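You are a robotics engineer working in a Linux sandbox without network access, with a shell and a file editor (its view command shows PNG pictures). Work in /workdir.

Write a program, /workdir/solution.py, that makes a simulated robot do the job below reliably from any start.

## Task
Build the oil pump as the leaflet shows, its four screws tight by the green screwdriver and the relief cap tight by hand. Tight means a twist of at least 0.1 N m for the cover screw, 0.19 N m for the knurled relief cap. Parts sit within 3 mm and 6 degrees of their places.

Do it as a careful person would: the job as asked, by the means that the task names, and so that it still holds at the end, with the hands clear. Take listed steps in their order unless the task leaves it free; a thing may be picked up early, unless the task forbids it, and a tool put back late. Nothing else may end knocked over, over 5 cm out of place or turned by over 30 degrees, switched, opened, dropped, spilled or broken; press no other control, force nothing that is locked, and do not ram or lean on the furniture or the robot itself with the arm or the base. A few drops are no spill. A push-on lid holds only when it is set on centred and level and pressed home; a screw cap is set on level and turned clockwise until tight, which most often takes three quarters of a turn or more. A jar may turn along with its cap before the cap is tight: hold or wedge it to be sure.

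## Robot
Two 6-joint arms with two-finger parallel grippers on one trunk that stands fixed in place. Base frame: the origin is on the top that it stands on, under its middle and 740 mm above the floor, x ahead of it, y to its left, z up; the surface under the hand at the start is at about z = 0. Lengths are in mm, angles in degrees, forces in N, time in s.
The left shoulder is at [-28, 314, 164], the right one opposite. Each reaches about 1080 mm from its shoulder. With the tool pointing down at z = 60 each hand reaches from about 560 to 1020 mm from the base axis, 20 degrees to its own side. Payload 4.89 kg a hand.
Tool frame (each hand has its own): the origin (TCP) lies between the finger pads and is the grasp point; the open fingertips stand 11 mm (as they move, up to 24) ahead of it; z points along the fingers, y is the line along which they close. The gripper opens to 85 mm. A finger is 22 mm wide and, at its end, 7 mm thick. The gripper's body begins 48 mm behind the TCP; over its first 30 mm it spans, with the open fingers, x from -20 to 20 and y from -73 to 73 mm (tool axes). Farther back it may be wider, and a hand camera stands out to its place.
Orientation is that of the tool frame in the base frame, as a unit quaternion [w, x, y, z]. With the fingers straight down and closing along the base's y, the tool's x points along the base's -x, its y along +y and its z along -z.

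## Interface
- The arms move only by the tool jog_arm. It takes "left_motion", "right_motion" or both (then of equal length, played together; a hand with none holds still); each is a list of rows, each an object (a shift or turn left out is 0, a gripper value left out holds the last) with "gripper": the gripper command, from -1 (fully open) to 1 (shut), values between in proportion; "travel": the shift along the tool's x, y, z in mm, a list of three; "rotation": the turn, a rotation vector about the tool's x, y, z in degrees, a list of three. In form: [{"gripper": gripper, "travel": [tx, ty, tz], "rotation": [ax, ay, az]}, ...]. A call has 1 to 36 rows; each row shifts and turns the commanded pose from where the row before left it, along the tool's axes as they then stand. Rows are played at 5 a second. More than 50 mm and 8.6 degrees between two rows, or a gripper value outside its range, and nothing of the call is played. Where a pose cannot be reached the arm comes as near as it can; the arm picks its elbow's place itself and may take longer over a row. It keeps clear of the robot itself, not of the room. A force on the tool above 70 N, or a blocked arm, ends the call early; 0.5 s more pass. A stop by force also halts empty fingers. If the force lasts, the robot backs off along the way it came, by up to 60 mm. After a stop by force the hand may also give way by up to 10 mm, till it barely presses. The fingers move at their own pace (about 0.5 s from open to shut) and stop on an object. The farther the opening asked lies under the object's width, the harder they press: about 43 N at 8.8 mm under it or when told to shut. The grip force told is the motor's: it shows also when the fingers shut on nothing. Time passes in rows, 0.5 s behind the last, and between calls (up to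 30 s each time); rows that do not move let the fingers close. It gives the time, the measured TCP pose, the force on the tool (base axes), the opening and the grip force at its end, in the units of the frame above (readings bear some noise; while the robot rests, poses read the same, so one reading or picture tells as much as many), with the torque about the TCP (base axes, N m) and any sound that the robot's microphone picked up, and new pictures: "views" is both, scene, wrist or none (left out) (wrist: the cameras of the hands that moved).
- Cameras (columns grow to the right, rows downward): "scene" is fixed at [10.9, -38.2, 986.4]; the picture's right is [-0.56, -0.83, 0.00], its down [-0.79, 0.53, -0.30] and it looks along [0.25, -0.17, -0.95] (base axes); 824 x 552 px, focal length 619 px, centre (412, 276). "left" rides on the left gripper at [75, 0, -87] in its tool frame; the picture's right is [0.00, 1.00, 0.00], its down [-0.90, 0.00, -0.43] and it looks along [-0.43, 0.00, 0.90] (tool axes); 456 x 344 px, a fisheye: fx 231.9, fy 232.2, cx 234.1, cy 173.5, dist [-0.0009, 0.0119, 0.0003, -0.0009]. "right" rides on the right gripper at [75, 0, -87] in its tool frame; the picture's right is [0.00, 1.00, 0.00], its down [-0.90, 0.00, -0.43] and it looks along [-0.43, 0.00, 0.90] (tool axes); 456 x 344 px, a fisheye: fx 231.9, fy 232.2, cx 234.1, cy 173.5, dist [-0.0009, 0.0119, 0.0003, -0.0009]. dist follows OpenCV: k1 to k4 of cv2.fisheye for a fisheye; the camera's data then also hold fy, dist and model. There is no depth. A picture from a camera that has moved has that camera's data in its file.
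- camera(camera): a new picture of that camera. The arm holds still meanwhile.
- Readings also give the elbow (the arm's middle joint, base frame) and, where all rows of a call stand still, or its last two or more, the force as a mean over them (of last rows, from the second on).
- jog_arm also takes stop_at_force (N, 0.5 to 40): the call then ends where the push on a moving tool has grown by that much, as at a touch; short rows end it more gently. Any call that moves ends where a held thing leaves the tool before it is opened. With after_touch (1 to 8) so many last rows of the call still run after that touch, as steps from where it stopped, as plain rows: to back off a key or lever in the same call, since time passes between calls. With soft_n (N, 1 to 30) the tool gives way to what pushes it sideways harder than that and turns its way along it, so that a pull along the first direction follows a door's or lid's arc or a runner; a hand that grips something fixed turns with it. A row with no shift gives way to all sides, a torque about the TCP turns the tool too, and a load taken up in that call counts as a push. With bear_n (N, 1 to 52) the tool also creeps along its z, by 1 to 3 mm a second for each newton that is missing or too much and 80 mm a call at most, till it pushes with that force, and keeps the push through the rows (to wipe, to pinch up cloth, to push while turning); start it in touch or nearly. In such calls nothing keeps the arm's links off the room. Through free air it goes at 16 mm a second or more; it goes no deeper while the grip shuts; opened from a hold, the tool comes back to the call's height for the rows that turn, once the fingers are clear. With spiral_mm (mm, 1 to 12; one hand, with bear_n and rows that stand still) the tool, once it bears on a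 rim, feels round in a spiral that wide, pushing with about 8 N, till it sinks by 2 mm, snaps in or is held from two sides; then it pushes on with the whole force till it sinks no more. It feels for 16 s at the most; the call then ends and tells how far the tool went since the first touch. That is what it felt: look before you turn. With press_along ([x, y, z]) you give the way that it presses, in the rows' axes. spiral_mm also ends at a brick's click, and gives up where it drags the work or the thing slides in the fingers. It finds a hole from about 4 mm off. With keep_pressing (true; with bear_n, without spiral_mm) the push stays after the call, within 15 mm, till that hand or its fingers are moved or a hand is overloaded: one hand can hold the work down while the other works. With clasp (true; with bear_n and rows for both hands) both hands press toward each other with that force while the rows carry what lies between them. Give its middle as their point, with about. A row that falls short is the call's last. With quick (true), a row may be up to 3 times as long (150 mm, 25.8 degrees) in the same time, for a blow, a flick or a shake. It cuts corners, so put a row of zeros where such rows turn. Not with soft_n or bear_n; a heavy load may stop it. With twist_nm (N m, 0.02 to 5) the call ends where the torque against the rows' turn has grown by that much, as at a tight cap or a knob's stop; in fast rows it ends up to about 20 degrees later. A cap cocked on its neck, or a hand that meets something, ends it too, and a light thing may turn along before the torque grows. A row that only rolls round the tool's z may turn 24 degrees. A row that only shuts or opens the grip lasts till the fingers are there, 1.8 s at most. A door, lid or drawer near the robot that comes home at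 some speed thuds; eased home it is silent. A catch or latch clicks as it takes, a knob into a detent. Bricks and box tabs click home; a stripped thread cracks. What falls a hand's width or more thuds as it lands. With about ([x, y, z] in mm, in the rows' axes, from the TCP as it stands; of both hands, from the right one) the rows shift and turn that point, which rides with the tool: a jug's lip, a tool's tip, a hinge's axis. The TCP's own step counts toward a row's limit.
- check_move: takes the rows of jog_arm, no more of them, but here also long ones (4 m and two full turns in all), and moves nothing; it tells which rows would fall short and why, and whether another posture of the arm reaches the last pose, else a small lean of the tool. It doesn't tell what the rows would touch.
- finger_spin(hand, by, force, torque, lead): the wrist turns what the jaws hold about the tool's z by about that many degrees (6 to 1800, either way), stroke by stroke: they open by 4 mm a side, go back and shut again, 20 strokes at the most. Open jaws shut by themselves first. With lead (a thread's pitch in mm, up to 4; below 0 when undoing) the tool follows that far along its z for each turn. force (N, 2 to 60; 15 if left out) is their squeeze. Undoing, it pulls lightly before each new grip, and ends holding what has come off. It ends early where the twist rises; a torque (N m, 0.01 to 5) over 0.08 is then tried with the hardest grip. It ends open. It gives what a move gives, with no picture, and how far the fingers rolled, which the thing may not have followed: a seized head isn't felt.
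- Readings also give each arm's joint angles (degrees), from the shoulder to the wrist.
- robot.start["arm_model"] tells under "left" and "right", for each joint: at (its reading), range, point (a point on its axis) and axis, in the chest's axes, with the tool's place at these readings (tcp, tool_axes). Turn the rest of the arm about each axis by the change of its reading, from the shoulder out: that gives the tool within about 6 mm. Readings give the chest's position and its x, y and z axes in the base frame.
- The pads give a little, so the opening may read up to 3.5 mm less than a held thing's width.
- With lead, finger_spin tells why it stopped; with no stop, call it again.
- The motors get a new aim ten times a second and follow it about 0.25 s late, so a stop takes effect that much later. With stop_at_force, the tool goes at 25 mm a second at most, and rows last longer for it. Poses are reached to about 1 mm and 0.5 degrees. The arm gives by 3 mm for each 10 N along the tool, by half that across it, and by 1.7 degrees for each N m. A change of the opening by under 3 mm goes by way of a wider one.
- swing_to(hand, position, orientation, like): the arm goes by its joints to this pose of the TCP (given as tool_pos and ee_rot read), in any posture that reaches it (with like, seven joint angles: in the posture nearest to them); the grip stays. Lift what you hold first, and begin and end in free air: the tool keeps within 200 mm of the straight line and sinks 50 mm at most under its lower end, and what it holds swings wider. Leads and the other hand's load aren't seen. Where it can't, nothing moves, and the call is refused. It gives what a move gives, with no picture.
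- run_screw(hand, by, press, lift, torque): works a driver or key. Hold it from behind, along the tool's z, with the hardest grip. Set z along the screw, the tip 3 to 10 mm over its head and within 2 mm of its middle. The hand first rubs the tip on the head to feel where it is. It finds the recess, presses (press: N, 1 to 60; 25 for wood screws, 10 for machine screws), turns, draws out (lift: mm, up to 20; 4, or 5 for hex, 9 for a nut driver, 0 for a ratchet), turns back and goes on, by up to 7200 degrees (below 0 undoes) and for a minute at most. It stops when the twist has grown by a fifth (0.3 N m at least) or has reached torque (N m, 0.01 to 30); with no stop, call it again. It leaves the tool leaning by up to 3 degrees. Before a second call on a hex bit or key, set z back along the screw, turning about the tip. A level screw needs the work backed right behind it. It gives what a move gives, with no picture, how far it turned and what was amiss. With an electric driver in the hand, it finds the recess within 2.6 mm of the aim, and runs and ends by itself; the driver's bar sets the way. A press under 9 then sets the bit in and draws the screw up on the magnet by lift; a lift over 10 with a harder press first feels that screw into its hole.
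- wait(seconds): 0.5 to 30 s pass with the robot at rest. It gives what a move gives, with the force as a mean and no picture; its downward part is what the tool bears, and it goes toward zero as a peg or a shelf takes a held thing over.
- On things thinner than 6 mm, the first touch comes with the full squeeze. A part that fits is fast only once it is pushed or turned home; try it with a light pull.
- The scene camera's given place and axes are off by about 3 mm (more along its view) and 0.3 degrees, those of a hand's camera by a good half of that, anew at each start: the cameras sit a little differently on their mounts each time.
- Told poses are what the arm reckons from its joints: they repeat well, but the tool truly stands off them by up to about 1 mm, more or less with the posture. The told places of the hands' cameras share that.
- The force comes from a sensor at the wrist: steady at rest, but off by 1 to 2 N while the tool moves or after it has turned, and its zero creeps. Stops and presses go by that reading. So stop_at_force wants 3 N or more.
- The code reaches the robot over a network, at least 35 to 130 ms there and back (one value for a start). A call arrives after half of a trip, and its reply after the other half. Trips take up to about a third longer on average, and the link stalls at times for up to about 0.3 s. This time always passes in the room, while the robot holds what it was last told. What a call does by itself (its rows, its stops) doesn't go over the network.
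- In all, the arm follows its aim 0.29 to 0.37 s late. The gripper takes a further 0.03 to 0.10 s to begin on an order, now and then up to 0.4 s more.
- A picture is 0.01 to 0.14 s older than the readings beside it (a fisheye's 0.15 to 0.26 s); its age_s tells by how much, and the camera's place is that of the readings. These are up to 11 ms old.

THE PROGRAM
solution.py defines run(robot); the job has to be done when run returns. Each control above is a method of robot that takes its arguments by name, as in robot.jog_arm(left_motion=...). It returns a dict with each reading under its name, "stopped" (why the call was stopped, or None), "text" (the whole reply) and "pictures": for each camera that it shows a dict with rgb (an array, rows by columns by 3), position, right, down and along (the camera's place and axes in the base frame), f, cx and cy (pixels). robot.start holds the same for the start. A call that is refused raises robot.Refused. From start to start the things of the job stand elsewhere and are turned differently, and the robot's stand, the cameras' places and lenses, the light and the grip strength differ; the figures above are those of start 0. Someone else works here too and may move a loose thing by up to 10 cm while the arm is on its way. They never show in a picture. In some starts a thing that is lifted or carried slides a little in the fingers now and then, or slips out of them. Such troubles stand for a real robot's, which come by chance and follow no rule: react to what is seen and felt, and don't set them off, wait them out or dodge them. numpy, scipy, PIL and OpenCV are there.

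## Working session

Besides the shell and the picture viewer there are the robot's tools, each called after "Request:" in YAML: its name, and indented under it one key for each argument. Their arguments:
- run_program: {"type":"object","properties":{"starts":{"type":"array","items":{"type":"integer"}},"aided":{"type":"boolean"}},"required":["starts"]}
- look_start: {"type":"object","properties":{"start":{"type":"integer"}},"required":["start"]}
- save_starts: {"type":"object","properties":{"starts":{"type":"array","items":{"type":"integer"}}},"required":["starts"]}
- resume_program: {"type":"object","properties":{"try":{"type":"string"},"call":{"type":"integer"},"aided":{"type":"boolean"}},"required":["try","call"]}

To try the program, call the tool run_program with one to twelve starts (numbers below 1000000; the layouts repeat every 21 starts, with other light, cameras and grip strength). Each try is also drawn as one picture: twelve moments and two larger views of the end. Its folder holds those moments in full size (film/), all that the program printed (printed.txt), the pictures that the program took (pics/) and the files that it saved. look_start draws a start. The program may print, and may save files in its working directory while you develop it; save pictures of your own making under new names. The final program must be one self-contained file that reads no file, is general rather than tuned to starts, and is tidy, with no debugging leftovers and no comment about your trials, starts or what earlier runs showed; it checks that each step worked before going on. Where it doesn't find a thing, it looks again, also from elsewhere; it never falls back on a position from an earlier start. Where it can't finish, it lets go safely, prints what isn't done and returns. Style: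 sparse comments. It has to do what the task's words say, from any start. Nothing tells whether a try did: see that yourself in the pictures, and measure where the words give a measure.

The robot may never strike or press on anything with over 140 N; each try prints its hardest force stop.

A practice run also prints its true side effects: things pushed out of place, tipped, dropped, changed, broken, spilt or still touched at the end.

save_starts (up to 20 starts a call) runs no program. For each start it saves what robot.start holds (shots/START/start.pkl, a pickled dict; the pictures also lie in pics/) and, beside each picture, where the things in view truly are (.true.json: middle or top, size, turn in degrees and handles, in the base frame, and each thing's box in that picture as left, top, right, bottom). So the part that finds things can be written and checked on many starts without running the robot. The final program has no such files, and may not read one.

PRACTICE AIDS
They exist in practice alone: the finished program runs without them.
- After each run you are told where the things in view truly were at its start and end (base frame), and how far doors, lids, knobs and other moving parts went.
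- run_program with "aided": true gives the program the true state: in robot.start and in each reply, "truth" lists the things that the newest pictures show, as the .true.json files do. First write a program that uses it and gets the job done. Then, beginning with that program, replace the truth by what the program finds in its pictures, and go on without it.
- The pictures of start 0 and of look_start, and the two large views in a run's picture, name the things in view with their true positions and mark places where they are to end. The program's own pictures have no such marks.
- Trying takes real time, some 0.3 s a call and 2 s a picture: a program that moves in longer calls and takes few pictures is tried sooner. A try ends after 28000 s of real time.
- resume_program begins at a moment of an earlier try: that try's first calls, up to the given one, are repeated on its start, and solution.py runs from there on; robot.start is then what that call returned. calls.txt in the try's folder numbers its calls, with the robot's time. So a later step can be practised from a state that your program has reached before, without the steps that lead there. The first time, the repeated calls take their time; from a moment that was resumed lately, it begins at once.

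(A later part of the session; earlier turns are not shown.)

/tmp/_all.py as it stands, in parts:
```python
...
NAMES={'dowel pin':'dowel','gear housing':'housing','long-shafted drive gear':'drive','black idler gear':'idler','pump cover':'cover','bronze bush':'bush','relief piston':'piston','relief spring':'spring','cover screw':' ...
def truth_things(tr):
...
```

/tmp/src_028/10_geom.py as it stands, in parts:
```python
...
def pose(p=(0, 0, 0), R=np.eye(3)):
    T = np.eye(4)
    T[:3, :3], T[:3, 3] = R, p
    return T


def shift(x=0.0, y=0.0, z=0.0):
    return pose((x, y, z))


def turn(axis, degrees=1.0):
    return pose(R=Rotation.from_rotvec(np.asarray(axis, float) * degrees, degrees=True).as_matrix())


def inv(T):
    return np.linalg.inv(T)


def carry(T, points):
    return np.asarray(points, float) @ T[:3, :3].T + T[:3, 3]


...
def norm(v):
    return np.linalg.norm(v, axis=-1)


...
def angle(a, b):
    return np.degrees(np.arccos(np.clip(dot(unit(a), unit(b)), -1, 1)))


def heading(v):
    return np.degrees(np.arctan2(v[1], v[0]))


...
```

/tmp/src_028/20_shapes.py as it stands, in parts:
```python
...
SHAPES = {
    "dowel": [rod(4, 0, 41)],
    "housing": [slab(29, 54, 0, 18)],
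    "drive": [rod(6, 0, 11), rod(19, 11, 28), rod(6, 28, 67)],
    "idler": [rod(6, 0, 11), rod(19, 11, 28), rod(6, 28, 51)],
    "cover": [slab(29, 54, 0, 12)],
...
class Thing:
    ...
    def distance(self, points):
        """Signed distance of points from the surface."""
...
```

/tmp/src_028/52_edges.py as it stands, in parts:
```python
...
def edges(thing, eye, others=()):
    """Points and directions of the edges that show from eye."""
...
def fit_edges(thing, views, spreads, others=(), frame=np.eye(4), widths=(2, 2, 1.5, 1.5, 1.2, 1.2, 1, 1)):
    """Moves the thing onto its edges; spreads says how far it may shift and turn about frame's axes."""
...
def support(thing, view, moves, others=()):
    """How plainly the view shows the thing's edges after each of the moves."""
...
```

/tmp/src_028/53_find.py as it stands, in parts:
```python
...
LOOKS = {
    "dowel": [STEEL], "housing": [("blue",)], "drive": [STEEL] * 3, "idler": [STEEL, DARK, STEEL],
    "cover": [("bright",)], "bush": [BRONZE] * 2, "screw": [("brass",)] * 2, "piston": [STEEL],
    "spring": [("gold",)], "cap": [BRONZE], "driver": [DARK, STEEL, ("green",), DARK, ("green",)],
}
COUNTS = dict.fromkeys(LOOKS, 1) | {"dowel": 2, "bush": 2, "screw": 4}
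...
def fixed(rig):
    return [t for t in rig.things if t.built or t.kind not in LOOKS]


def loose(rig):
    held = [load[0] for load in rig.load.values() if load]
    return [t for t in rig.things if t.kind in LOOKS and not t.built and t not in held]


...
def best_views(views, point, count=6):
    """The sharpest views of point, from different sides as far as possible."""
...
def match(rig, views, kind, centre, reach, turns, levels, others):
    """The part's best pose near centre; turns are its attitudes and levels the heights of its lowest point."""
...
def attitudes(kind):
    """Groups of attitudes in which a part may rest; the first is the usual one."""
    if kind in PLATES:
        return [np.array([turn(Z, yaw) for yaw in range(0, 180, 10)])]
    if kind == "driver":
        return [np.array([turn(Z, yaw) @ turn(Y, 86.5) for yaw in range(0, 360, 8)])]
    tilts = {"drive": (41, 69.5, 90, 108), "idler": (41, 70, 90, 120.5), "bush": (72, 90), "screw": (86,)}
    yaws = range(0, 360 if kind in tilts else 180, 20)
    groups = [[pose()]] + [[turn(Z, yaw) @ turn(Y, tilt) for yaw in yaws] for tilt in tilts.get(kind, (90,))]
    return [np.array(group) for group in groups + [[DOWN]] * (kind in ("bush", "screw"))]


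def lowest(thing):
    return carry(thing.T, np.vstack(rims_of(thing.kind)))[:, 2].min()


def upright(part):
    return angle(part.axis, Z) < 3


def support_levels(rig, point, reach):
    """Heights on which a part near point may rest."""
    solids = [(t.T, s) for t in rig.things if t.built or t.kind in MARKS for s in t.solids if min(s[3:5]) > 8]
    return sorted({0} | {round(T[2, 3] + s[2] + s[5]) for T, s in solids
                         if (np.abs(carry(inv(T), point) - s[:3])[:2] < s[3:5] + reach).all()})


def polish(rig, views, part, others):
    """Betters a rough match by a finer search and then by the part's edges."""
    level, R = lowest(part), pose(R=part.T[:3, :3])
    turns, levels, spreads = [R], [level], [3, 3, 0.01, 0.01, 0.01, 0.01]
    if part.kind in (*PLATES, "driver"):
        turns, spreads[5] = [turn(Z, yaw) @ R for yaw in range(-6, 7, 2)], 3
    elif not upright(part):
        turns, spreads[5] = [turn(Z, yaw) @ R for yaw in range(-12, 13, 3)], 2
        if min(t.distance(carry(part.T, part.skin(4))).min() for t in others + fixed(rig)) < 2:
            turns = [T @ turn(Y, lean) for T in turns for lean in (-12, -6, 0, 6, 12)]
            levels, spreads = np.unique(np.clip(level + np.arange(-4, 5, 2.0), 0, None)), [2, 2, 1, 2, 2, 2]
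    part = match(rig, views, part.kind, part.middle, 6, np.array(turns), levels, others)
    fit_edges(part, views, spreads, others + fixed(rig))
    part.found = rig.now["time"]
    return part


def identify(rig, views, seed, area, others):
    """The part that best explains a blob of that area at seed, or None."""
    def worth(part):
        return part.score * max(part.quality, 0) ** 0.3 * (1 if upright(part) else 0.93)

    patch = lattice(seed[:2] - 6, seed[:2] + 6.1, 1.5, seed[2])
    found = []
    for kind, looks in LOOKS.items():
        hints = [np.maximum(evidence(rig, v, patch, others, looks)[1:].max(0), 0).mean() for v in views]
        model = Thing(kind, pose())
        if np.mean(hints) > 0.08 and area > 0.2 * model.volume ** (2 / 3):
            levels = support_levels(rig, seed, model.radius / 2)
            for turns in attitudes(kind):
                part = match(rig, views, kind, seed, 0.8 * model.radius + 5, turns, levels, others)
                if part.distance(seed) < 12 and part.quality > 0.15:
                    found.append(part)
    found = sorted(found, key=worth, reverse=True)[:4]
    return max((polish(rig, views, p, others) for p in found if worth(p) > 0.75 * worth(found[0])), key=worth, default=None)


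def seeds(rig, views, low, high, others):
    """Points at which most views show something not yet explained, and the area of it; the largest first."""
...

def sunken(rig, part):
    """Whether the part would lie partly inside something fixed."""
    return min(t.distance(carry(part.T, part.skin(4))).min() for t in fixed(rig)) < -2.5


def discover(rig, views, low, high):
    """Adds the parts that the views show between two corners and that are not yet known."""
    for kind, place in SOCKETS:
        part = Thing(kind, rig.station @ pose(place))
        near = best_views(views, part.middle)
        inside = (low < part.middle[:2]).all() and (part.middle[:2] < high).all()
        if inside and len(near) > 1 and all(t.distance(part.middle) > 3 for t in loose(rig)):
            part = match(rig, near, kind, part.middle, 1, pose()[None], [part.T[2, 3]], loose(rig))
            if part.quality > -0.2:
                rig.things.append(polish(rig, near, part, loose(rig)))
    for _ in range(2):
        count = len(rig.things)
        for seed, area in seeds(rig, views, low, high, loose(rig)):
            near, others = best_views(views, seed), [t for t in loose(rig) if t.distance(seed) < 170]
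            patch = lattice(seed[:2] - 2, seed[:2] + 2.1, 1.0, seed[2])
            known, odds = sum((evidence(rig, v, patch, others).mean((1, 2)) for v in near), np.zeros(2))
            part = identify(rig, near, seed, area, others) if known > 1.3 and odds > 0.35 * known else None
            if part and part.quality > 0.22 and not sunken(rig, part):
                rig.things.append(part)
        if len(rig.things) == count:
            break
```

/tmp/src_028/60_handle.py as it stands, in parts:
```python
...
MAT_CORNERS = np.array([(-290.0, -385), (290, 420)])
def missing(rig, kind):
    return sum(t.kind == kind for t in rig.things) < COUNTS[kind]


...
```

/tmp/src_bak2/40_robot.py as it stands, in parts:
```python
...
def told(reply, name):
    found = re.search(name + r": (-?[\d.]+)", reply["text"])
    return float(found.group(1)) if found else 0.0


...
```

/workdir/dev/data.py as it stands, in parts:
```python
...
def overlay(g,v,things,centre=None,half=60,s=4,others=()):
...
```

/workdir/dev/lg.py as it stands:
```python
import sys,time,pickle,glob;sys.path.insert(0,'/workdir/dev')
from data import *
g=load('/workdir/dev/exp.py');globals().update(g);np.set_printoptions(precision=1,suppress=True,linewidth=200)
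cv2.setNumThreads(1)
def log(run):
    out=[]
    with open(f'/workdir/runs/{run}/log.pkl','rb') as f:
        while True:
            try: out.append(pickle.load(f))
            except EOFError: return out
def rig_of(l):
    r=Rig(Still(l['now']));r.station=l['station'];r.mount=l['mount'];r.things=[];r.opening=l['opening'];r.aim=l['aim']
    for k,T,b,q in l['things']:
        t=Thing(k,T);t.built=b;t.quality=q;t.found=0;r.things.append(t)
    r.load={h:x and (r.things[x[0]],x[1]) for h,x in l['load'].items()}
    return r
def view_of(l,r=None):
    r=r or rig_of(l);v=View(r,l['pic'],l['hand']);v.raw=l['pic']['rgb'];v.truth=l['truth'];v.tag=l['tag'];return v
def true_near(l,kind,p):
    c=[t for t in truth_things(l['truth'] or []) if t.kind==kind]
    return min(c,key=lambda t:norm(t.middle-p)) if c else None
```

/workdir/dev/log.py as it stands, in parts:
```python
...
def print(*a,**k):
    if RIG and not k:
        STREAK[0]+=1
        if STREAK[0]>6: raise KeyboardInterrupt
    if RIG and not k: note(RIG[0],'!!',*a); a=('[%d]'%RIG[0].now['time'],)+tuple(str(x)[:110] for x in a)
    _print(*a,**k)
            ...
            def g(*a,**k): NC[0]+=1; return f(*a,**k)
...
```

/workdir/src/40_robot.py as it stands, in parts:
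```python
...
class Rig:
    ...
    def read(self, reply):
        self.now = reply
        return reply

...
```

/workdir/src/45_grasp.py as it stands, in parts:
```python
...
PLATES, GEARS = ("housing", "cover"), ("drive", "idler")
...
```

```bash
cd /workdir; python3 - <<'E'
def sub(f,a,b,n=1):
    s=open(f).read(); assert s.count(a)==n,(f,a,s.count(a)); open(f,'w').write(s.replace(a,b))
f='src/53_find.py'
sub(f,'''        return [np.array([turn(Z, yaw) @ turn(Y, 86.5) for yaw in range(0, 360, 8)])]''','''        return [np.array([turn(Z, yaw) @ turn(Y, tilt) for yaw in range(0, 360, 8)]) for tilt in (86.5, 93, 102, 78)]''')
sub(f,'''    if part.kind in (*PLATES, "driver"):
        turns, spreads[5] = [turn(Z, yaw) @ R for yaw in range(-6, 7, 2)], 3
    elif not upright(part):
        turns, spreads[5] = [turn(Z, yaw) @ R for yaw in range(-12, 13, 3)], 2
        if min(t.distance(carry(part.T, part.skin(4))).min() for t in others + fixed(rig)) < 2:
            turns = [T @ turn(Y, lean) for T in turns for lean in (-12, -6, 0, 6, 12)]
''','''    if part.kind in PLATES:
        turns, spreads[5] = [turn(Z, yaw) @ R for yaw in range(-6, 7, 2)], 3
    elif not upright(part):
        step = 1.5 if part.kind == "driver" else 3
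        turns, spreads[5] = [turn(Z, step * i) @ R for i in range(-4, 5)], 2.5
        if gap_to(part, others + fixed(rig)) < 2:
            turns = [T @ turn(Y, 2 * step * i) for T in turns for i in range(-2, 3)]
''')
sub(f,'''def polish(''','''def gap_to(part, things):
    skin = carry(part.T, part.skin(4))
    return min(t.distance(skin).min() for t in things)


def polish(''')
sub(f,'''            for turns in attitudes(kind):
                part = match(rig, views, kind, seed, 0.8 * model.radius + 5, turns, levels, others)
                if part.distance(seed) < 12 and part.quality > 0.15:
                    found.append(part)
''','''            for rank, turns in enumerate(attitudes(kind)):
                part = match(rig, views, kind, seed, 0.8 * model.radius + 5, turns, levels, others)
                afloat = kind == "driver" and rank and gap_to(part, others + fixed(rig)) > 6
                if part.distance(seed) < 12 and part.quality > 0.15 and not afloat:
                    found.append(part)
''')
sub(f,'''def sunken(rig, part):
    """Whether the part would lie partly inside something fixed."""
    return min(t.distance(carry(part.T, part.skin(4))).min() for t in fixed(rig)) < -2.5


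''','')
sub(f,'not sunken(rig, part)','gap_to(part, fixed(rig)) > -2.5')
E
cat > /tmp/t1.py <<'E'
import sys;sys.path.insert(0,'/workdir/dev')
from lg import *
L=log('028_start5')
print([(i,l['tag']) for i,l in enumerate(L)][-8:])
r=rig_of(L[-1]);vs=[view_of(l) for l in L[102:108]]
for v in vs: v.T=v.told@r.mount[v.hand]
print([(t.kind,carry(inv(r.station),t.middle)) for t in loose(r)])
c=carry(r.station,[-18.5,184.8,20])
t0=time.time();n=len(r.things)
discover(r,vs,c[:2]-135,c[:2]+135)
for t in r.things[n:]: print(t.kind,carry(inv(r.station),t.middle),t.axis,t.quality,gap_to(t,fixed(r)))
print(time.time()-t0)
for l in L[102:108]:
    for t in l['truth']:
        if 'driver' in t['name']: print(carry(inv(r.station),t['centre']),{k:t[k] for k in t if k not in('box','centre')})
ims=[overlay(g,v,r.things[n:],half=150,s=1.5) if 0 else overlay(g,v,r.things[n:],half=120,s=2) for v in vs] if len(r.things)>n else []
if ims: cv2.imwrite('/tmp/o.png',np.vstack([np.hstack(ims[:3]),np.hstack(ims[3:6])])[...,::-1])
E
export OMP_NUM_THREADS=1; python3 /tmp/t1.py
```

```text
[(100, 'hover'), (101, 'sight_driver'), (102, 'recover/search'), (103, 'recover/search'), (104, 'recover/search'), (105, 'recover/search'), (106, 'recover/search'), (107, 'recover/search')]
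[('cap', array([138.9, -75.5,  18.6])), ('spring', array([-166.2, -171.8,   12.6])), ('dowel', array([ 51.6, 353.7,  11.6])), ('piston', array([-198.8, -218. ,   10.6])), ('dowel', array([-44.2, 353.1,   4.3]))]
driver [-202.7  263.8   13.8] [ 0.9 -0.4  0.1] 0.47233924 35.46877007878713
4.72314977645874
[-104.7  219.5   15.6] {'name': 'green cross screwdriver', 'size': [204.0, 34.0, 31.0], 'yaw': -22.0, 'tilt': 115, 'foot_top_z': [-7.0, 39.0], 'handles': [[144.0, -246.0, 17.0]]}
[-104.7  219.5   15.6] {'name': 'green cross screwdriver', 'size': [204.0, 34.0, 31.0], 'yaw': -22.0, 'tilt': 115, 'foot_top_z': [-7.0, 39.0], 'handles': [[144.0, -246.0, 17.0]]}
[-104.7  219.5   15.6] {'name': 'green cross screwdriver', 'size': [204.0, 34.0, 31.0], 'yaw': -22.0, 'tilt': 115, 'foot_top_z': [-7.0, 39.0], 'handles': [[144.0, -246.0, 17.0]]}
[-104.7  219.5   15.6] {'name': 'green cross screwdriver', 'size': [204.0, 34.0, 31.0], 'yaw': -22.0, 'tilt': 115, 'foot_top_z': [-7.0, 39.0], 'handles': [[144.0, -246.0, 17.0]]}
```

View /tmp/o.png

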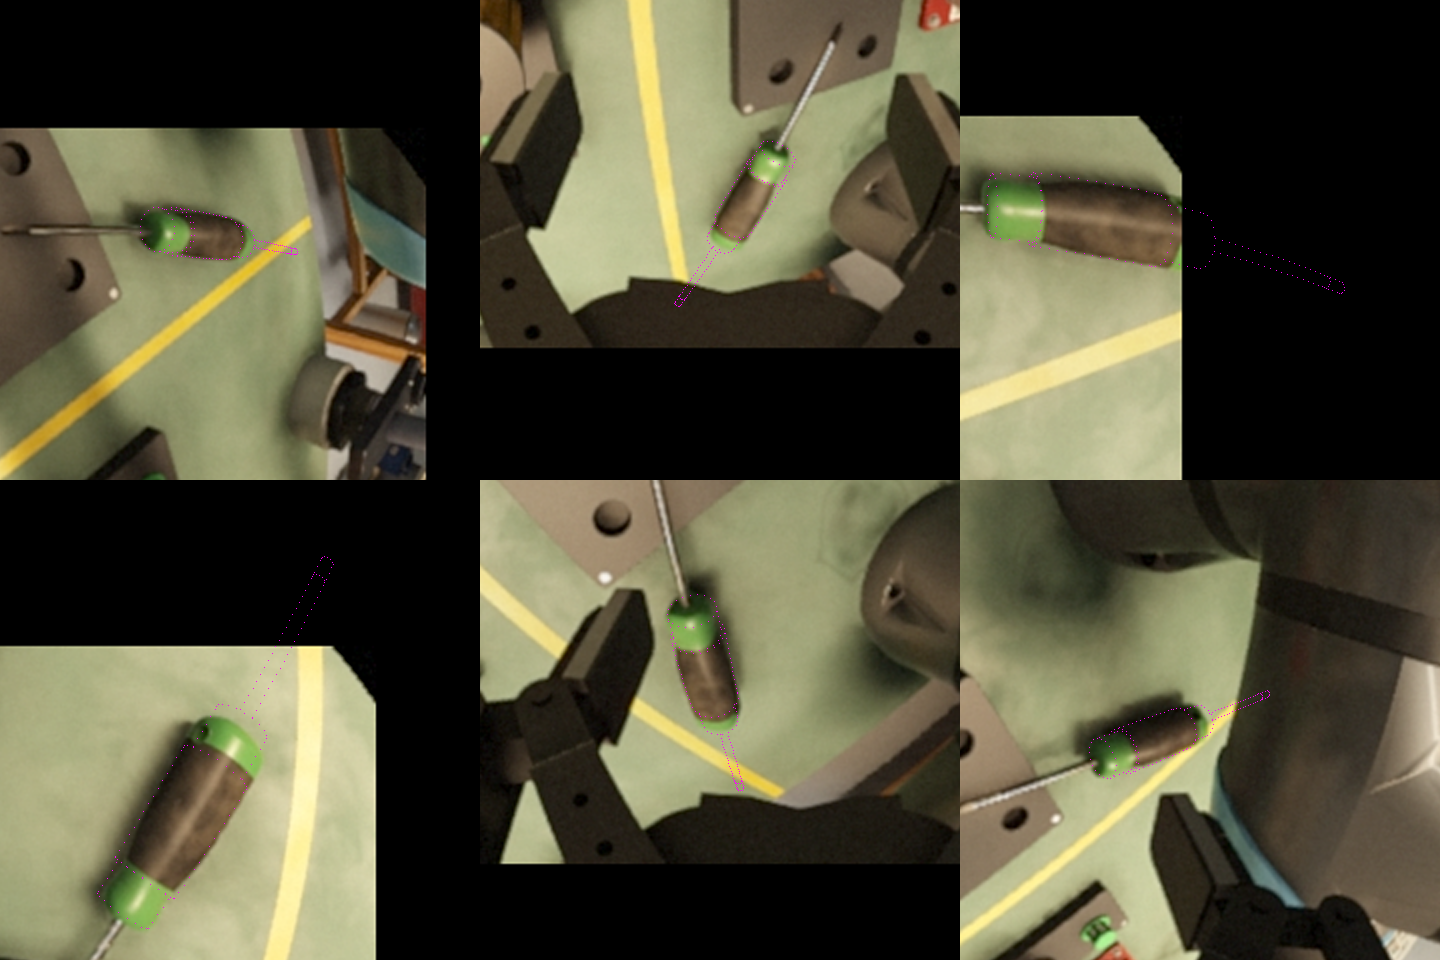

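```bash
cd /workdir; cat >> /tmp/t1.py <<'E'
r.things=r.things[:n]
om=g['match']
def m(rig,views,kind,centre,reach,turns,levels,others):
    p=om(rig,views,kind,centre,reach,turns,levels,others)
    if kind=='driver': print(reach,len(views),levels,carry(inv(r.station),centre),carry(inv(r.station),p.middle),p.axis,int(angle(p.axis,Z)),'%.0f %.2f'%(p.score,p.quality),'gap %.1f'%gap_to(p,fixed(r)))
    return p
g['match']=m
discover(r,vs,c[:2]-135,c[:2]+135)
near=best_views(vs,carry(r.station,[-150,240,16]))
for tilt in (86.5,90,93,96):
    p=m(r,near,'driver',carry(r.station,[-104.7,219.5,15.6]),8,np.array([turn(Z,a)@turn(Y,tilt) for a in range(150,170,2)]),[0],[])
E
python3 /tmp/t1.py | tail -16
```

```text
[('cap', array([138.9, -75.5,  18.6])), ('spring', array([-166.2, -171.8,   12.6])), ('dowel', array([ 51.6, 353.7,  11.6])), ('piston', array([-198.8, -218. ,   10.6])), ('dowel', array([-44.2, 353.1,   4.3]))]
driver [-202.7  263.8   13.8] [ 0.9 -0.4  0.1] 0.47233924 35.46877007878713
6.397099494934082
[-104.7  219.5   15.6] {'name': 'green cross screwdriver', 'size': [204.0, 34.0, 31.0], 'yaw': -22.0, 'tilt': 115, 'foot_top_z': [-7.0, 39.0], 'handles': [[144.0, -246.0, 17.0]]}
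[-104.7  219.5   15.6] {'name': 'green cross screwdriver', 'size': [204.0, 34.0, 31.0], 'yaw': -22.0, 'tilt': 115, 'foot_top_z': [-7.0, 39.0], 'handles': [[144.0, -246.0, 17.0]]}
[-104.7  219.5   15.6] {'name': 'green cross screwdriver', 'size': [204.0, 34.0, 31.0], 'yaw': -22.0, 'tilt': 115, 'foot_top_z': [-7.0, 39.0], 'handles': [[144.0, -246.0, 17.0]]}
[-104.7  219.5   15.6] {'name': 'green cross screwdriver', 'size': [204.0, 34.0, 31.0], 'yaw': -22.0, 'tilt': 115, 'foot_top_z': [-7.0, 39.0], 'handles': [[144.0, -246.0, 17.0]]}
88.58373047429745 5 [0] [-153.5  237.7   19.6] [-205.8  263.8   13.8] [ 0.9 -0.4  0.1] 86 4006 0.40 gap 37.1
88.58373047429745 5 [0] [-153.5  237.7   19.6] [-205.8  263.8   19.7] [ 0.9 -0.4 -0.1] 92 3330 0.33 gap 37.0
88.58373047429745 5 [0] [-153.5  237.7   19.6] [-205.8  250.8   34.3] [ 0.9 -0.3 -0.2] 102 2629 0.25 gap 35.3
88.58373047429745 5 [0] [-153.5  237.7   19.6] [-205.8  263.8   23.7] [ 0.9 -0.4  0.2] 78 1493 0.15 gap 43.0
6 5 [np.float64(-8.881784197001252e-16)] [-205.8  263.8   13.8] [-201.8  263.8   13.8] [ 0.9 -0.4  0.1] 86 4845 0.47 gap 33.8
8 5 [0] [-104.7  219.5   15.6] [-108.7  219.5   13.8] [-0.9  0.4  0.1] 86 4499 0.38 gap -8.0
8 5 [0] [-104.7  219.5   15.6] [-108.7  219.5   15.3] [-0.9  0.4  0. ] 89 4809 0.41 gap -3.6
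8 5 [0] [-104.7  219.5   15.6] [-108.7  219.5   19.7] [-0.9  0.4 -0.1] 92 5035 0.43 gap 3.0
8 5 [0] [-104.7  219.5   15.6] [-108.7  219.5   24. ] [-0.9  0.4 -0.1] 96 4350 0.37 gap 9.6
```

```bash
cd /workdir; python3 - <<'E'
def sub(f,a,b,n=1):
    s=open(f).read(); assert s.count(a)==n,(f,a,s.count(a)); open(f,'w').write(s.replace(a,b))
f='src/53_find.py'
sub(f,'''        return [np.array([turn(Z, yaw) @ turn(Y, tilt) for yaw in range(0, 360, 8)]) for tilt in (86.5, 93, 102, 78)]''','''        return [np.array([turn(Z, yaw) @ turn(Y, 86.5) for yaw in range(0, 360, 8)])]''')
sub(f,'''            for rank, turns in enumerate(attitudes(kind)):
                part = match(rig, views, kind, seed, 0.8 * model.radius + 5, turns, levels, others)
                afloat = kind == "driver" and rank and gap_to(part, others + fixed(rig)) > 6
                if part.distance(seed) < 12 and part.quality > 0.15 and not afloat:
''','''            for turns in attitudes(kind):
                part = match(rig, views, kind, seed, 0.8 * model.radius + 5, turns, levels, others)
                if part.distance(seed) < 12 and part.quality > 0.15:
''')
s=open(f).read()
a=s.index('def polish(');b=s.index('def identify(')
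s=s[:a]+'''def trace_shaft(views, driver, things):
    """Swings the driver about its handle to where the views show its shaft resting on something."""
    hub, options = 153 * Z, [(0, driver.T)]
    swings = (np.array([shift(y=y) for y in range(-6, 7, 2)])[:, None, None]
              @ np.array([turn(Z, yaw) for yaw in np.arange(-14, 14.1, 0.7)])[:, None]
              @ np.array([turn(Y, tilt) for tilt in np.arange(68.5, 116, 1.5)])).reshape(-1, 4, 4) @ pose(-hub)
    for flip in (0, 180):
        centre = pose(carry(driver.T, hub)) @ turn(Z, heading(driver.axis) + flip)
        poses = centre @ swings
        spine = poses[:, None, :3, 3] + np.arange(0, 100, 12)[:, None] * poses[:, None, :3, 2]
        gap = np.min([spine[..., 2]] + [t.distance(spine) for t in things if t.distance(centre[:3, 3]) < 160], 0).min(1) - 3
        poses, shaft = poses[np.abs(gap) < 2.2], Thing("driver", centre @ turn(Y, 90) @ pose(-hub), SHAPES["driver"][:2])
        if len(poses):
            scores = sum(support(shaft, view, poses @ inv(shaft.T)) for view in views)
            options.append((scores.max(), poses[scores.argmax()]))
    driver.T = max(options, key=lambda option: option[0])[1]


def polish(rig, views, part, others):
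    """Betters a rough match by a finer search and then by the part's edges."""
    level, things = lowest(part), others + fixed(rig)
    if part.kind == "driver":
        trace_shaft(views, part, things)
    R = pose(R=part.T[:3, :3])
    turns, levels, spreads = [R], [level], [3, 3, 0.01, 0.01, 0.01, 0.01]
    if part.kind in (*PLATES, "driver"):
        turns, spreads[5] = [turn(Z, yaw) @ R for yaw in (range(-6, 7, 2) if part.kind in PLATES else [0])], 3
    elif not upright(part):
        turns, spreads[5] = [turn(Z, yaw) @ R for yaw in range(-12, 13, 3)], 2
        if gap_to(part, things) < 2:
            turns = [T @ turn(Y, lean) for T in turns for lean in (-12, -6, 0, 6, 12)]
            levels, spreads = np.unique(np.clip(level + np.arange(-4, 5, 2.0), 0, None)), [2, 2, 1, 2, 2, 2]
    part = match(rig, views, part.kind, part.middle, 6, np.array(turns), levels, others)
    fit_edges(part, views, spreads, things)
    part.found = rig.now["time"]
    return part


'''+s[b:]
open(f,'w').write(s)
E
cat > /tmp/t2.py <<'E'
import sys;sys.path.insert(0,'/workdir/dev')
from lg import *
ot=g['trace_shaft'];osu=g['support']
def ts(views,d,things):
    sc=[]
    def su(*a):
        v=osu(*a);sc.append(v);return v
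    g['support']=su;t0=time.time();ot(views,d,things);g['support']=osu
    k=len(views);print('   flips',['%.2f'%sum(sc[i:i+k]).max() for i in range(0,len(sc),k)],k,'%.1fs'%(time.time()-t0),'tilt %.1f'%angle(d.axis,Z))
g['trace_shaft']=ts
def test(L,sel,c=None):
    r=rig_of(L[sel[-1]]);ls=[L[i] for i in sel]
    r.things=[t for t in r.things if t.kind not in LOOKS or t.built]
    nxt=rig_of(L[min(sel[-1]+1,len(L)-1)]);r.station=nxt.station;r.mount=nxt.mount;r.things=fixed(nxt)
    vs=[view_of(l) for l in ls]
    for v in vs: v.T=v.told@r.mount[v.hand]
    tr=[t for l in ls for t in l['truth'] or [] if 'driver' in t['name']][-1]
    c=np.array(tr['handles'][0]);n=len(r.things)
    discover(r,vs,c[:2]-60,c[:2]+60)
    for t in r.things[n:]:
        if t.kind=='driver': print(t.kind,'true-found',np.array(tr['centre'])-t.middle,'yaw %.1f vs %s'%(heading(-t.axis),tr['yaw']),'tilt %.1f q %.2f'%(angle(t.axis,Z),t.quality))
test(log('028_start5'),list(range(102,108)))
for run in sorted(glob.glob('/workdir/runs/02[78]_*')):
    L=log(run.split('/')[-1]);sel=[]
    for i,l in enumerate(L):
        if 'survey' in l['tag']: sel.append(i)
        elif sel: break
    print(run[-11:],len(sel));test(L,sel)
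E
export OMP_NUM_THREADS=1; python3 /tmp/t2.py
```

```text
   flips ['0.04', '1.01'] 5 0.3s tilt 91.0
driver true-found [ 3.3  0.9 -1.2] yaw -24.8 vs -22.0 tilt 91.0 q 0.46
/027_start0 27
   flips ['1.19', '0.15'] 6 0.3s tilt 85.0
driver true-found [ 0.5 -3.7  1.5] yaw -86.3 vs -86.0 tilt 85.0 q 0.67
/027_start1 28
   flips ['1.42', '0.12'] 6 0.3s tilt 85.0
driver true-found [ 1.2 -3.1  1.5] yaw -97.9 vs -98.0 tilt 85.0 q 0.65
027_start13 27
   flips ['1.28', '0.16'] 6 0.3s tilt 85.0
driver true-found [ 1.  -2.1  1.5] yaw -92.4 vs -92.0 tilt 85.0 q 0.65
027_start14 28
   flips ['1.47', '0.17'] 6 0.3s tilt 85.0
driver true-found [ 0.1 -3.3  1.5] yaw -90.3 vs -90.0 tilt 85.0 q 0.67
027_start16 29
   flips ['0.64', '1.38'] 6 0.3s tilt 85.0
driver true-found [-0.5 -2.4  1.5] yaw -95.7 vs -96.0 tilt 85.0 q 0.63
027_start18 30
   flips ['1.16', '0.05'] 6 0.3s tilt 85.0
driver true-found [ 1.3 -2.1  1.5] yaw -89.3 vs -89.0 tilt 85.0 q 0.55
/027_start2 29
   flips ['1.55', '0.24'] 6 0.3s tilt 85.0
driver true-found [-0.7 -3.6  1.5] yaw -98.5 vs -98.0 tilt 85.0 q 0.64
/027_start3 29
   flips ['1.30', '0.18'] 6 0.3s tilt 85.0
driver true-found [ 0.5 -3.   1.5] yaw -76.6 vs -76.0 tilt 85.0 q 0.65
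/027_start4 29
   flips ['1.58', '0.09'] 6 0.3s tilt 85.0
driver true-found [-0.7 -4.2  1.5] yaw -93.0 vs -93.0 tilt 85.0 q 0.61
/027_start6 27
   flips ['1.13', '0.22'] 6 0.3s tilt 85.0
driver true-found [-0.2 -1.1  1.5] yaw -80.7 vs -80.0 tilt 85.0 q 0.57
/027_start7 29
   flips ['1.54', '0.14'] 6 0.3s tilt 85.0
driver true-found [ 1.5 -4.1  1.5] yaw -91.4 vs -91.0 tilt 85.0 q 0.67
/027_start8 31
   flips ['1.63', '0.19'] 6 0.3s tilt 85.0
driver true-found [ 1.3 -3.7  1.5] yaw -84.8 vs -85.0 tilt 85.0 q 0.70
/028_start5 32
   flips ['1.26', '0.22'] 6 0.3s tilt 85.0
driver true-found [ 1.3 -2.   1.5] yaw -100.9 vs -101.0 tilt 85.0 q 0.64
/028_start9 29
   flips ['1.37', '0.29'] 6 0.3s tilt 85.0
driver true-found [-0.2 -2.3  1.5] yaw -95.1 vs -95.0 tilt 85.0 q 0.58
```

```bash
cd /workdir; python3 - <<'E'
def sub(f,a,b,n=1):
    s=open(f).read(); assert s.count(a)==n,(f,a,s.count(a)); open(f,'w').write(s.replace(a,b))
f='src/53_find.py'
sub(f,'np.arange(68.5, 116, 1.5)','np.arange(68.5, 116, 2)')
sub(f,'np.abs(gap) < 2.2','np.abs(gap - 1.5) < 3.3')
E
export OMP_NUM_THREADS=1; python3 /tmp/t2.py | grep -v '^.02\|^02' | paste - -
```

```text
   flips ['0.04', '1.03'] 5 0.2s tilt 90.5	driver true-found [ 3.7  2.2 -0.4] yaw -25.8 vs -22.0 tilt 90.5 q 0.45
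   flips ['1.29', '0.13'] 6 0.2s tilt 84.5	driver true-found [ 0.5 -3.5  1.8] yaw -86.2 vs -86.0 tilt 84.5 q 0.64
   flips ['1.37', '0.13'] 6 0.2s tilt 84.5	driver true-found [ 1.2 -3.1  1.8] yaw -97.9 vs -98.0 tilt 84.5 q 0.65
   flips ['1.31', '0.15'] 6 0.2s tilt 84.5	driver true-found [ 1.3 -2.   1.8] yaw -92.1 vs -92.0 tilt 84.5 q 0.61
   flips ['1.48', '0.18'] 6 0.2s tilt 84.5	driver true-found [ 0.2 -3.   1.8] yaw -90.4 vs -90.0 tilt 84.5 q 0.66
   flips ['0.63', '1.28'] 6 0.2s tilt 84.5	driver true-found [-0.5 -2.   1.8] yaw -95.7 vs -96.0 tilt 84.5 q 0.62
   flips ['1.21', '0.03'] 6 0.2s tilt 84.5	driver true-found [ 1.  -2.   1.8] yaw -89.5 vs -89.0 tilt 84.5 q 0.58
   flips ['1.54', '0.25'] 6 0.2s tilt 84.5	driver true-found [-0.7 -3.   1.8] yaw -98.8 vs -98.0 tilt 84.5 q 0.61
   flips ['1.30', '0.19'] 6 0.3s tilt 84.5	driver true-found [ 0.5 -3.1  1.8] yaw -76.6 vs -76.0 tilt 84.5 q 0.65
   flips ['1.53', '0.12'] 6 0.2s tilt 84.5	driver true-found [-1.3 -3.5  1.8] yaw -93.5 vs -93.0 tilt 84.5 q 0.65
   flips ['1.13', '0.19'] 6 0.2s tilt 84.5	driver true-found [-0.1 -1.   1.8] yaw -80.8 vs -80.0 tilt 84.5 q 0.57
   flips ['1.63', '0.14'] 6 0.2s tilt 84.5	driver true-found [ 1.5 -4.2  1.8] yaw -91.3 vs -91.0 tilt 84.5 q 0.67
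   flips ['1.70', '0.18'] 6 0.2s tilt 84.5	driver true-found [ 1.3 -3.5  1.8] yaw -84.9 vs -85.0 tilt 84.5 q 0.69
   flips ['1.30', '0.21'] 6 0.2s tilt 84.5	driver true-found [ 0.6 -1.7  1.8] yaw -100.4 vs -101.0 tilt 84.5 q 0.60
   flips ['1.39', '0.29'] 6 0.2s tilt 84.5	driver true-found [-0.6 -2.1  1.8] yaw -95.5 vs -95.0 tilt 84.5 q 0.61
```

```bash
cd /workdir; python3 - <<'E'
def sub(f,a,b,n=1):
    s=open(f).read(); assert s.count(a)==n,(f,a,s.count(a)); open(f,'w').write(s.replace(a,b))
f='src/53_find.py'
sub(f,'np.abs(gap - 1.5) < 3.3','np.abs(gap - 2.8) < 3')
s=open(f).read()
s=s.rstrip('\n')+'''
    # Upright bare steel mirrors the mat and shows only faintly.
    for kind in ("dowel", "piston"):
        faint = []
        for seed, _ in seeds(rig, views, low, high, loose(rig)) if missing(rig, kind) else ():
            near = best_views(views, seed)
            if len(near) > 2:
                part = match(rig, near, kind, seed, 9, pose()[None], support_levels(rig, seed, 0)[-1:], loose(rig))
                if part.quality > -0.2 and gap_to(part, rig.things) > -0.5:
                    faint.append(polish(rig, near, part, loose(rig)))
        rig.things += sorted(faint, key=lambda part: part.quality)[-1:]
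'''
open(f,'w').write(s)
E
cat > /tmp/t3.py <<'E'
import sys;sys.path.insert(0,'/workdir/dev')
from lg import *
def test(L,sel):
    r=rig_of(L[sel[-1]]);ls=[L[i] for i in sel]
    nxt=rig_of(L[min(sel[-1]+1,len(L)-1)]);r.station=nxt.station;r.mount=nxt.mount;r.things=[t for t in fixed(nxt) if not t.built]+[t for t in r.things if t.built]
    vs=[view_of(l) for l in ls]
    for v in vs: v.T=v.told@r.mount[v.hand]
    om=g['missing'];g['missing']=lambda *a:False
    t0=time.time();discover(r,vs,*(MAT_CORNERS+r.station[:2,3]));g['missing']=om
    C=collections.Counter(t.kind for t in r.things if t.kind in COUNTS)
    print('  extra',dict(C-collections.Counter(COUNTS)),'missing',dict(collections.Counter(COUNTS)-C),'%.0fs'%(time.time()-t0))
    tr=[t for l in ls for t in truth_things(l['truth'] or [])]
    for t in loose(r):
        d=min([norm(t.middle-u.middle) for u in tr if u.kind==t.kind],default=999)
        if d>5: print('   WRONG',t.kind,carry(inv(r.station),t.middle),int(angle(t.axis,Z)),'%.2f'%t.quality,int(d))
    out=[]
    for seed,area in seeds(r,vs,*(MAT_CORNERS+r.station[:2,3]),loose(r)):
        near=best_views(vs,seed)
        for kind in('dowel','piston'):
            if len(near)>2:
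                p=match(r,near,kind,seed,9,pose()[None],support_levels(r,seed,0)[-1:],loose(r))
                if p.quality>-0.45: out.append((kind,carry(inv(r.station),p.middle).round().tolist(),round(float(p.quality),2),round(float(gap_to(p,r.things)),1),int(area)))
    print('   faint',out,flush=True)
for run in sys.argv[1:]:
    L=log(run);groups=[]
    for i,l in enumerate(L):
        if 'survey' in l['tag']:
            if groups and groups[-1][-1]==i-1: groups[-1].append(i)
            else: groups.append([i])
    for sel in groups[:1]+groups[1:][-1:]:
        print(run,sel[0],len(sel));test(L,sel)
E
export OMP_NUM_THREADS=1; (python3 /tmp/t3.py 028_start9 028_start5 027_start0 027_start1 027_start13 027_start14 027_start16 > /tmp/a.txt 2>&1 &) ; python3 /tmp/t3.py 027_start18 027_start2 027_start3 027_start4 027_start6 027_start7 027_start8 > /tmp/b.txt 2>&1; sleep 20; cat /tmp/a.txt /tmp/b.txt
```

```text
028_start9 8 29
  extra {} missing {} 26s
   faint [('dowel', [235.0, 307.0, 21.0], -0.37, 2.9, 116), ('piston', [235.0, 308.0, 12.0], -0.42, -0.9, 116)]
028_start9 106 29
  extra {} missing {'dowel': 1} 25s
   faint [('piston', [151.0, -118.0, 12.0], -0.36, -9.3, 28), ('dowel', [131.0, 80.0, 21.0], 0.28, 38.4, 20), ('piston', [134.0, 81.0, 12.0], -0.33, 34.6, 20)]
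028_start5 8 32
  extra {} missing {} 27s
   faint [('piston', [-125.0, 167.0, 11.0], -0.12, -3.7, 32), ('piston', [-96.0, 74.0, 11.0], -0.11, -5.5, 28)]
027_start0 8 27
  extra {} missing {'drive': 1} 38s
   faint [('dowel', [15.0, 100.0, 21.0], 0.73, 10.2, 1544), ('piston', [11.0, 97.0, 12.0], 0.78, 9.9, 1544)]
027_start0 66 284
  extra {} missing {'drive': 1} 102s
   faint [('dowel', [26.0, 97.0, 21.0], 0.77, 12.7, 1620), ('piston', [29.0, 96.0, 12.0], 0.74, 11.6, 1620), ('piston', [154.0, -148.0, 12.0], -0.29, -9.0, 80), ('piston', [154.0, -162.0, 12.0], -0.28, -11.3, 80)]
027_start1 8 28
  extra {} missing {} 22s
   faint [('piston', [154.0, -140.0, 12.0], -0.34, -9.3, 16)]
027_start13 8 27
  extra {} missing {} 31s
   faint [('piston', [144.0, -156.0, 11.0], -0.26, -8.3, 36)]
027_start14 8 28
  extra {} missing {} 27s
   faint []
027_start16 8 29
  extra {} missing {} 28s
   faint []
027_start18 8 30
  extra {} missing {} 24s
   faint [('piston', [201.0, 172.0, 11.0], -0.24, -5.8, 24)]
027_start2 8 29
  extra {} missing {} 21s
   faint []
027_start3 8 29
  extra {} missing {} 32s
   faint [('piston', [125.0, -174.0, 11.0], -0.32, -9.2, 24)]
027_start4 8 29
  extra {} missing {} 29s
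   faint []
027_start4 86 212
  extra {} missing {} 66s
   faint [('piston', [105.0, -117.0, 12.0], -0.19, -8.5, 300), ('piston', [61.0, -136.0, 12.0], -0.34, -7.4, 76)]
027_start6 8 27
  extra {} missing {} 30s
   faint []
027_start6 64 200
  extra {} missing {'drive': 1} 57s
   faint []
027_start7 8 29
  extra {} missing {} 25s
   faint [('piston', [141.0, -140.0, 12.0], -0.4, -9.1, 32)]
027_start8 8 31
  extra {} missing {} 27s
   faint [('dowel', [-55.0, -19.0, 20.0], 0.03, -0.5, 132), ('piston', [-56.0, -23.0, 11.0], 0.07, -4.2, 132), ('dowel', [134.0, -134.0, 20.0], -0.38, -6.1, 20), ('piston', [136.0, -134.0, 11.0], -0.25, -8.8, 20)]
```

```bash
cd /workdir; grep -n "survey\|drive" runs/027_start0/trace.txt | cut -c1-200 | head -20;  grep -n "survey\|drive" runs/027_start6/trace.txt | cut -c1-200 | head -20; sed -n '/^def discover/,$p' src/53_find.py
```

```text
1:[214 p35 c118] survey [ 300.  -186.5   -0.6] extra {} missing {'drive': 1} real 422
162:[1200 p95 c589] survey [ 300.  -186.5   -0.6] extra {} missing {'drive': 1} real 2065
163:[1200 p95 c589] !! setback: no drive is to be seen
164:[1400 p124 c685] survey [ 300.  -186.5   -0.6] extra {'dowel': 1} missing {'drive': 1} real 2342
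165:[1400 p124 c685] !! setback: no drive is to be seen
166:[1594 p154 c785] survey [ 300.  -186.5   -0.6] extra {} missing {'drive': 1} real 2581
167:[1594 p154 c785] !! setback: no drive is to be seen
168:[1779 p183 c877] survey [ 300.  -186.5   -0.6] extra {} missing {'drive': 1} real 2846
169:[1779 p183 c877] !! setback: no drive is to be seen
170:[1965 p212 c969] survey [ 300.  -186.5   -0.6] extra {} missing {'drive': 1} real 3105
171:[1965 p212 c969] !! setback: no drive is to be seen
172:[2139 p239 c1054] survey [ 300.  -186.5   -0.6] extra {} missing {'drive': 1} real 3285
173:[2139 p239 c1054] !! setback: no drive is to be seen
174:[2316 p266 c1139] survey [ 300.  -186.5   -0.6] extra {} missing {'drive': 1} real 3484
175:[2316 p266 c1139] !! setback: no drive is to be seen
176:[2494 p293 c1225] survey [ 300.  -186.5   -0.6] extra {} missing {'drive': 1} real 3652
177:[2494 p293 c1225] !! setback: no drive is to be seen
178:[2683 p322 c1319] survey [ 300.  -186.5   -0.6] extra {} missing {'drive': 1} real 3853
179:[2683 p322 c1319] !! setback: no drive is to be seen
180:[2852 p350 c1407] survey [ 300.  -186.5   -0.6] extra {} missing {'drive': 1} real 4065
1:[220 p35 c116] survey [ 299.9 -187.4   -0.7] extra {} missing {} real 530
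33:[389 p41 c197] TAKE drive [ 11.8 275.9  34.2] tilt 0 right cost 0.6 w12/28 pitch 0 to [ 0.  16.  17.5] 0
35:[418 p45 c213] searched [ 11.8 275.9  34.2] 45 [('drive', [-43.0, 314.0, 17.0], 107, 0.68)]
36:[418 p45 c213] !! setback: the drive is not where it was
37:[423 p45 c215] TAKE drive [-43.5 314.3  16.7] tilt 107 right cost 6.9 w12/28 pitch 48 to [ 0.  16.  17.5] 0
40:[458 p47 c231]   hover drive gap 12.1 true-belief [ 0.9 -0.3  0.3] tilt 1
51:[523 p47 c251]   proud drive 9.2
52:[523 p47 c251] !! setback: the drive is not in its seat
53:[523 p47 c251] TAKE drive [ 0.  16.  60.2] tilt 0 right cost 0.3 w12/28 pitch 0 to [ 0.  16.  17.5] 0
56:[539 p49 c264]   hover drive gap 12.1 true-belief [0.3 4.  1. ] tilt 19
62:[576 p49 c279]   proud drive -4.8
63:[600 p54 c295] searched [-0.  16.  46.2] 130 [('drive', [104.0, 71.0, 34.0], 0, 0.91), ('cap', [62.0, 15.0, 20.0], 0, 0.61), ('cover', [124.0, 82.0, 7.0], 0, 0.78), ('bush', [-57.0, 90.0, 11.0], 0,
64:[600 p54 c295] !! setback: the drive is not in its seat
65:[600 p54 c295] TAKE drive [103.8  71.   34.2] tilt 0 right cost 0.4 w12/28 pitch 0 to [ 0.  16.  17.5] 0
69:[857 p93 c435] survey [ 299.9 -187.4   -0.7] extra {} missing {'drive': 1} real 1560
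70:[857 p93 c435] !! setback: the fingers did not shut on the drive
71:[1076 p126 c547] survey [ 299.9 -187.4   -0.7] extra {} missing {'drive': 1} real 1822
72:[1076 p126 c547] !! setback: no drive is to be seen
73:[1257 p153 c632] survey [ 299.9 -187.4   -0.7] extra {} missing {'drive': 1} real 2077
74:[1257 p153 c632] !! setback: no drive is to be seen
def discover(rig, views, low, high):
    """Adds the parts that the views show between two corners and that are not yet known."""
    for kind, place in SOCKETS:
        part = Thing(kind, rig.station @ pose(place))
        near = best_views(views, part.middle)
        inside = (low < part.middle[:2]).all() and (part.middle[:2] < high).all()
        if inside and len(near) > 1 and all(t.distance(part.middle) > 3 for t in loose(rig)):
            part = match(rig, near, kind, part.middle, 1, pose()[None], [part.T[2, 3]], loose(rig))
            if part.quality > -0.2:
                rig.things.append(polish(rig, near, part, loose(rig)))
    for _ in range(2):
        count = len(rig.things)
        for seed, area in seeds(rig, views, low, high, loose(rig)):
            near, others = best_views(views, seed), [t for t in loose(rig) if t.distance(seed) < 170]
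            patch = lattice(seed[:2] - 2, seed[:2] + 2.1, 1.0, seed[2])
            known, odds = sum((evidence(rig, v, patch, others).mean((1, 2)) for v in near), np.zeros(2))
            part = identify(rig, near, seed, area, others) if known > 1.3 and odds > 0.35 * known else None
            if part and part.quality > 0.22 and gap_to(part, fixed(rig)) > -2.5:
                rig.things.append(part)
        if len(rig.things) == count:
            break
    # Upright bare steel mirrors the mat and shows only faintly.
    for kind in ("dowel", "piston"):
        faint = []
        for seed, _ in seeds(rig, views, low, high, loose(rig)) if missing(rig, kind) else ():
            near = best_views(views, seed)
            if len(near) > 2:
                part = match(rig, near, kind, seed, 9, pose()[None], support_levels(rig, seed, 0)[-1:], loose(rig))
                if part.quality > -0.2 and gap_to(part, rig.things) > -0.5:
                    faint.append(polish(rig, near, part, loose(rig)))
        rig.things += sorted(faint, key=lambda part: part.quality)[-1:]
```

```bash
cd /workdir; cat > /tmp/t4.py <<'E'
import sys;sys.path.insert(0,'/workdir/dev')
from lg import *
L=log(sys.argv[1]);sel=list(range(int(sys.argv[2]),int(sys.argv[3])));kind=sys.argv[4]
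r=rig_of(L[sel[-1]]);ls=[L[i] for i in sel]
nxt=rig_of(L[min(sel[-1]+1,len(L)-1)]);r.station=nxt.station;r.mount=nxt.mount;r.things=nxt.things
vs=[view_of(l) for l in ls]
for v in vs: v.T=v.told@r.mount[v.hand]
tr=[t for l in ls for t in l['truth'] or [] if NAMES.get(t['name'])==kind] if 0 else [t for l in ls for t in l['truth'] or [] if kind in t['name']]
print(tr[-1],carry(inv(r.station),tr[-1]['centre']))
c=np.array(tr[-1]['centre'],float)
om=g['match'];op=g['polish'];C=[]
def m(rig,views,k,centre,reach,turns,levels,others):
    p=om(rig,views,k,centre,reach,turns,levels,others)
    if reach>6 and p.quality>.1: print('  ',k,len(views),levels,carry(inv(r.station),p.middle),int(angle(p.axis,Z)),int(heading(p.axis)),'%.0f %.2f'%(p.score,p.quality),'gap %.1f low %.1f'%(gap_to(p,fixed(r)),lowest(p)))
    return p
def po(*a):
    p=op(*a);C.append((p,a[1]));print('POL',p.kind,carry(inv(r.station),p.middle),int(angle(p.axis,Z)),int(heading(p.axis)),'%.0f %.2f'%(p.score,p.quality),'gap %.1f low %.1f'%(gap_to(p,fixed(r)),lowest(p)));return p
g['match']=m;g['polish']=po
n=len(r.things);discover(r,vs,c[:2]-45,c[:2]+45)
if C:
    p,near=C[0];ims=[overlay(g,v,[p],half=60,s=4) for v in near];ims+=[ims[0]*0]*(6-len(ims))
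    cv2.imwrite('/tmp/o.png',np.vstack([np.hstack(ims[:3]),np.hstack(ims[3:6])])[...,::-1])
E
export OMP_NUM_THREADS=1; python3 /tmp/t4.py 027_start0 8 35 drive | head -40
```

```text
{'name': 'long-shafted drive gear', 'centre': [312.0, -109.0, 25.0], 'size': [38.0, 37.0, 67.0], 'yaw': -15.0, 'tilt': 70, 'foot_top_z': [-9.0, 60.0]} [12.1 77.5 25.6]
   dowel 6 [0] [14.5 99.8 21.1] 0 0 620 0.71 gap 10.3 low 0.0
   dowel 6 [0] [14.4 89.2  4.5] 89 0 875 0.65 gap 9.3 low 0.0
   drive 6 [0, 6] [13.1 93.2 34.1] 0 0 1976 0.41 gap 1.9 low 0.0
   drive 6 [0, 6] [10.4 85.1 29.8] 40 -120 2223 0.50 gap 2.2 low -0.0
   drive 6 [0, 6] [13.1 79.8 25.9] 69 -100 2495 0.60 gap 1.5 low 0.0
   drive 6 [0, 6] [13.1 79.8 19.2] 89 -100 2414 0.56 gap -8.2 low 0.0
   drive 6 [0, 6] [21.2 82.4 16.6] 108 -59 2209 0.54 gap -3.4 low 0.0
   idler 6 [0, 6] [13.1 83.6 23.1] 70 -100 927 0.26 gap -0.8 low 0.0
   idler 6 [0, 6] [13.1 85.9 19.2] 89 -100 653 0.16 gap 2.3 low 0.0
   idler 6 [0, 6] [15.4 90.5 18.6] 120 80 749 0.21 gap -1.3 low -0.0
   piston 6 [0] [10.3 97.  11.6] 0 0 910 0.79 gap 10.3 low 0.0
   piston 6 [0] [10.3 95.1  7.5] 89 19 1074 0.76 gap 8.8 low 0.0
POL drive [12.5 78.5 24.2] 72 -95 2577 0.61 gap -1.7 low -1.0
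POL drive [11.2 78.6 22.9] 75 -99 2591 0.63 gap -3.2 low -1.4
POL drive [20.9 82.3 16.2] 107 -57 2255 0.56 gap -3.1 low -0.5
POL drive [ 9.8 85.2 29.8] 40 -117 2214 0.50 gap 2.3 low -0.0
```

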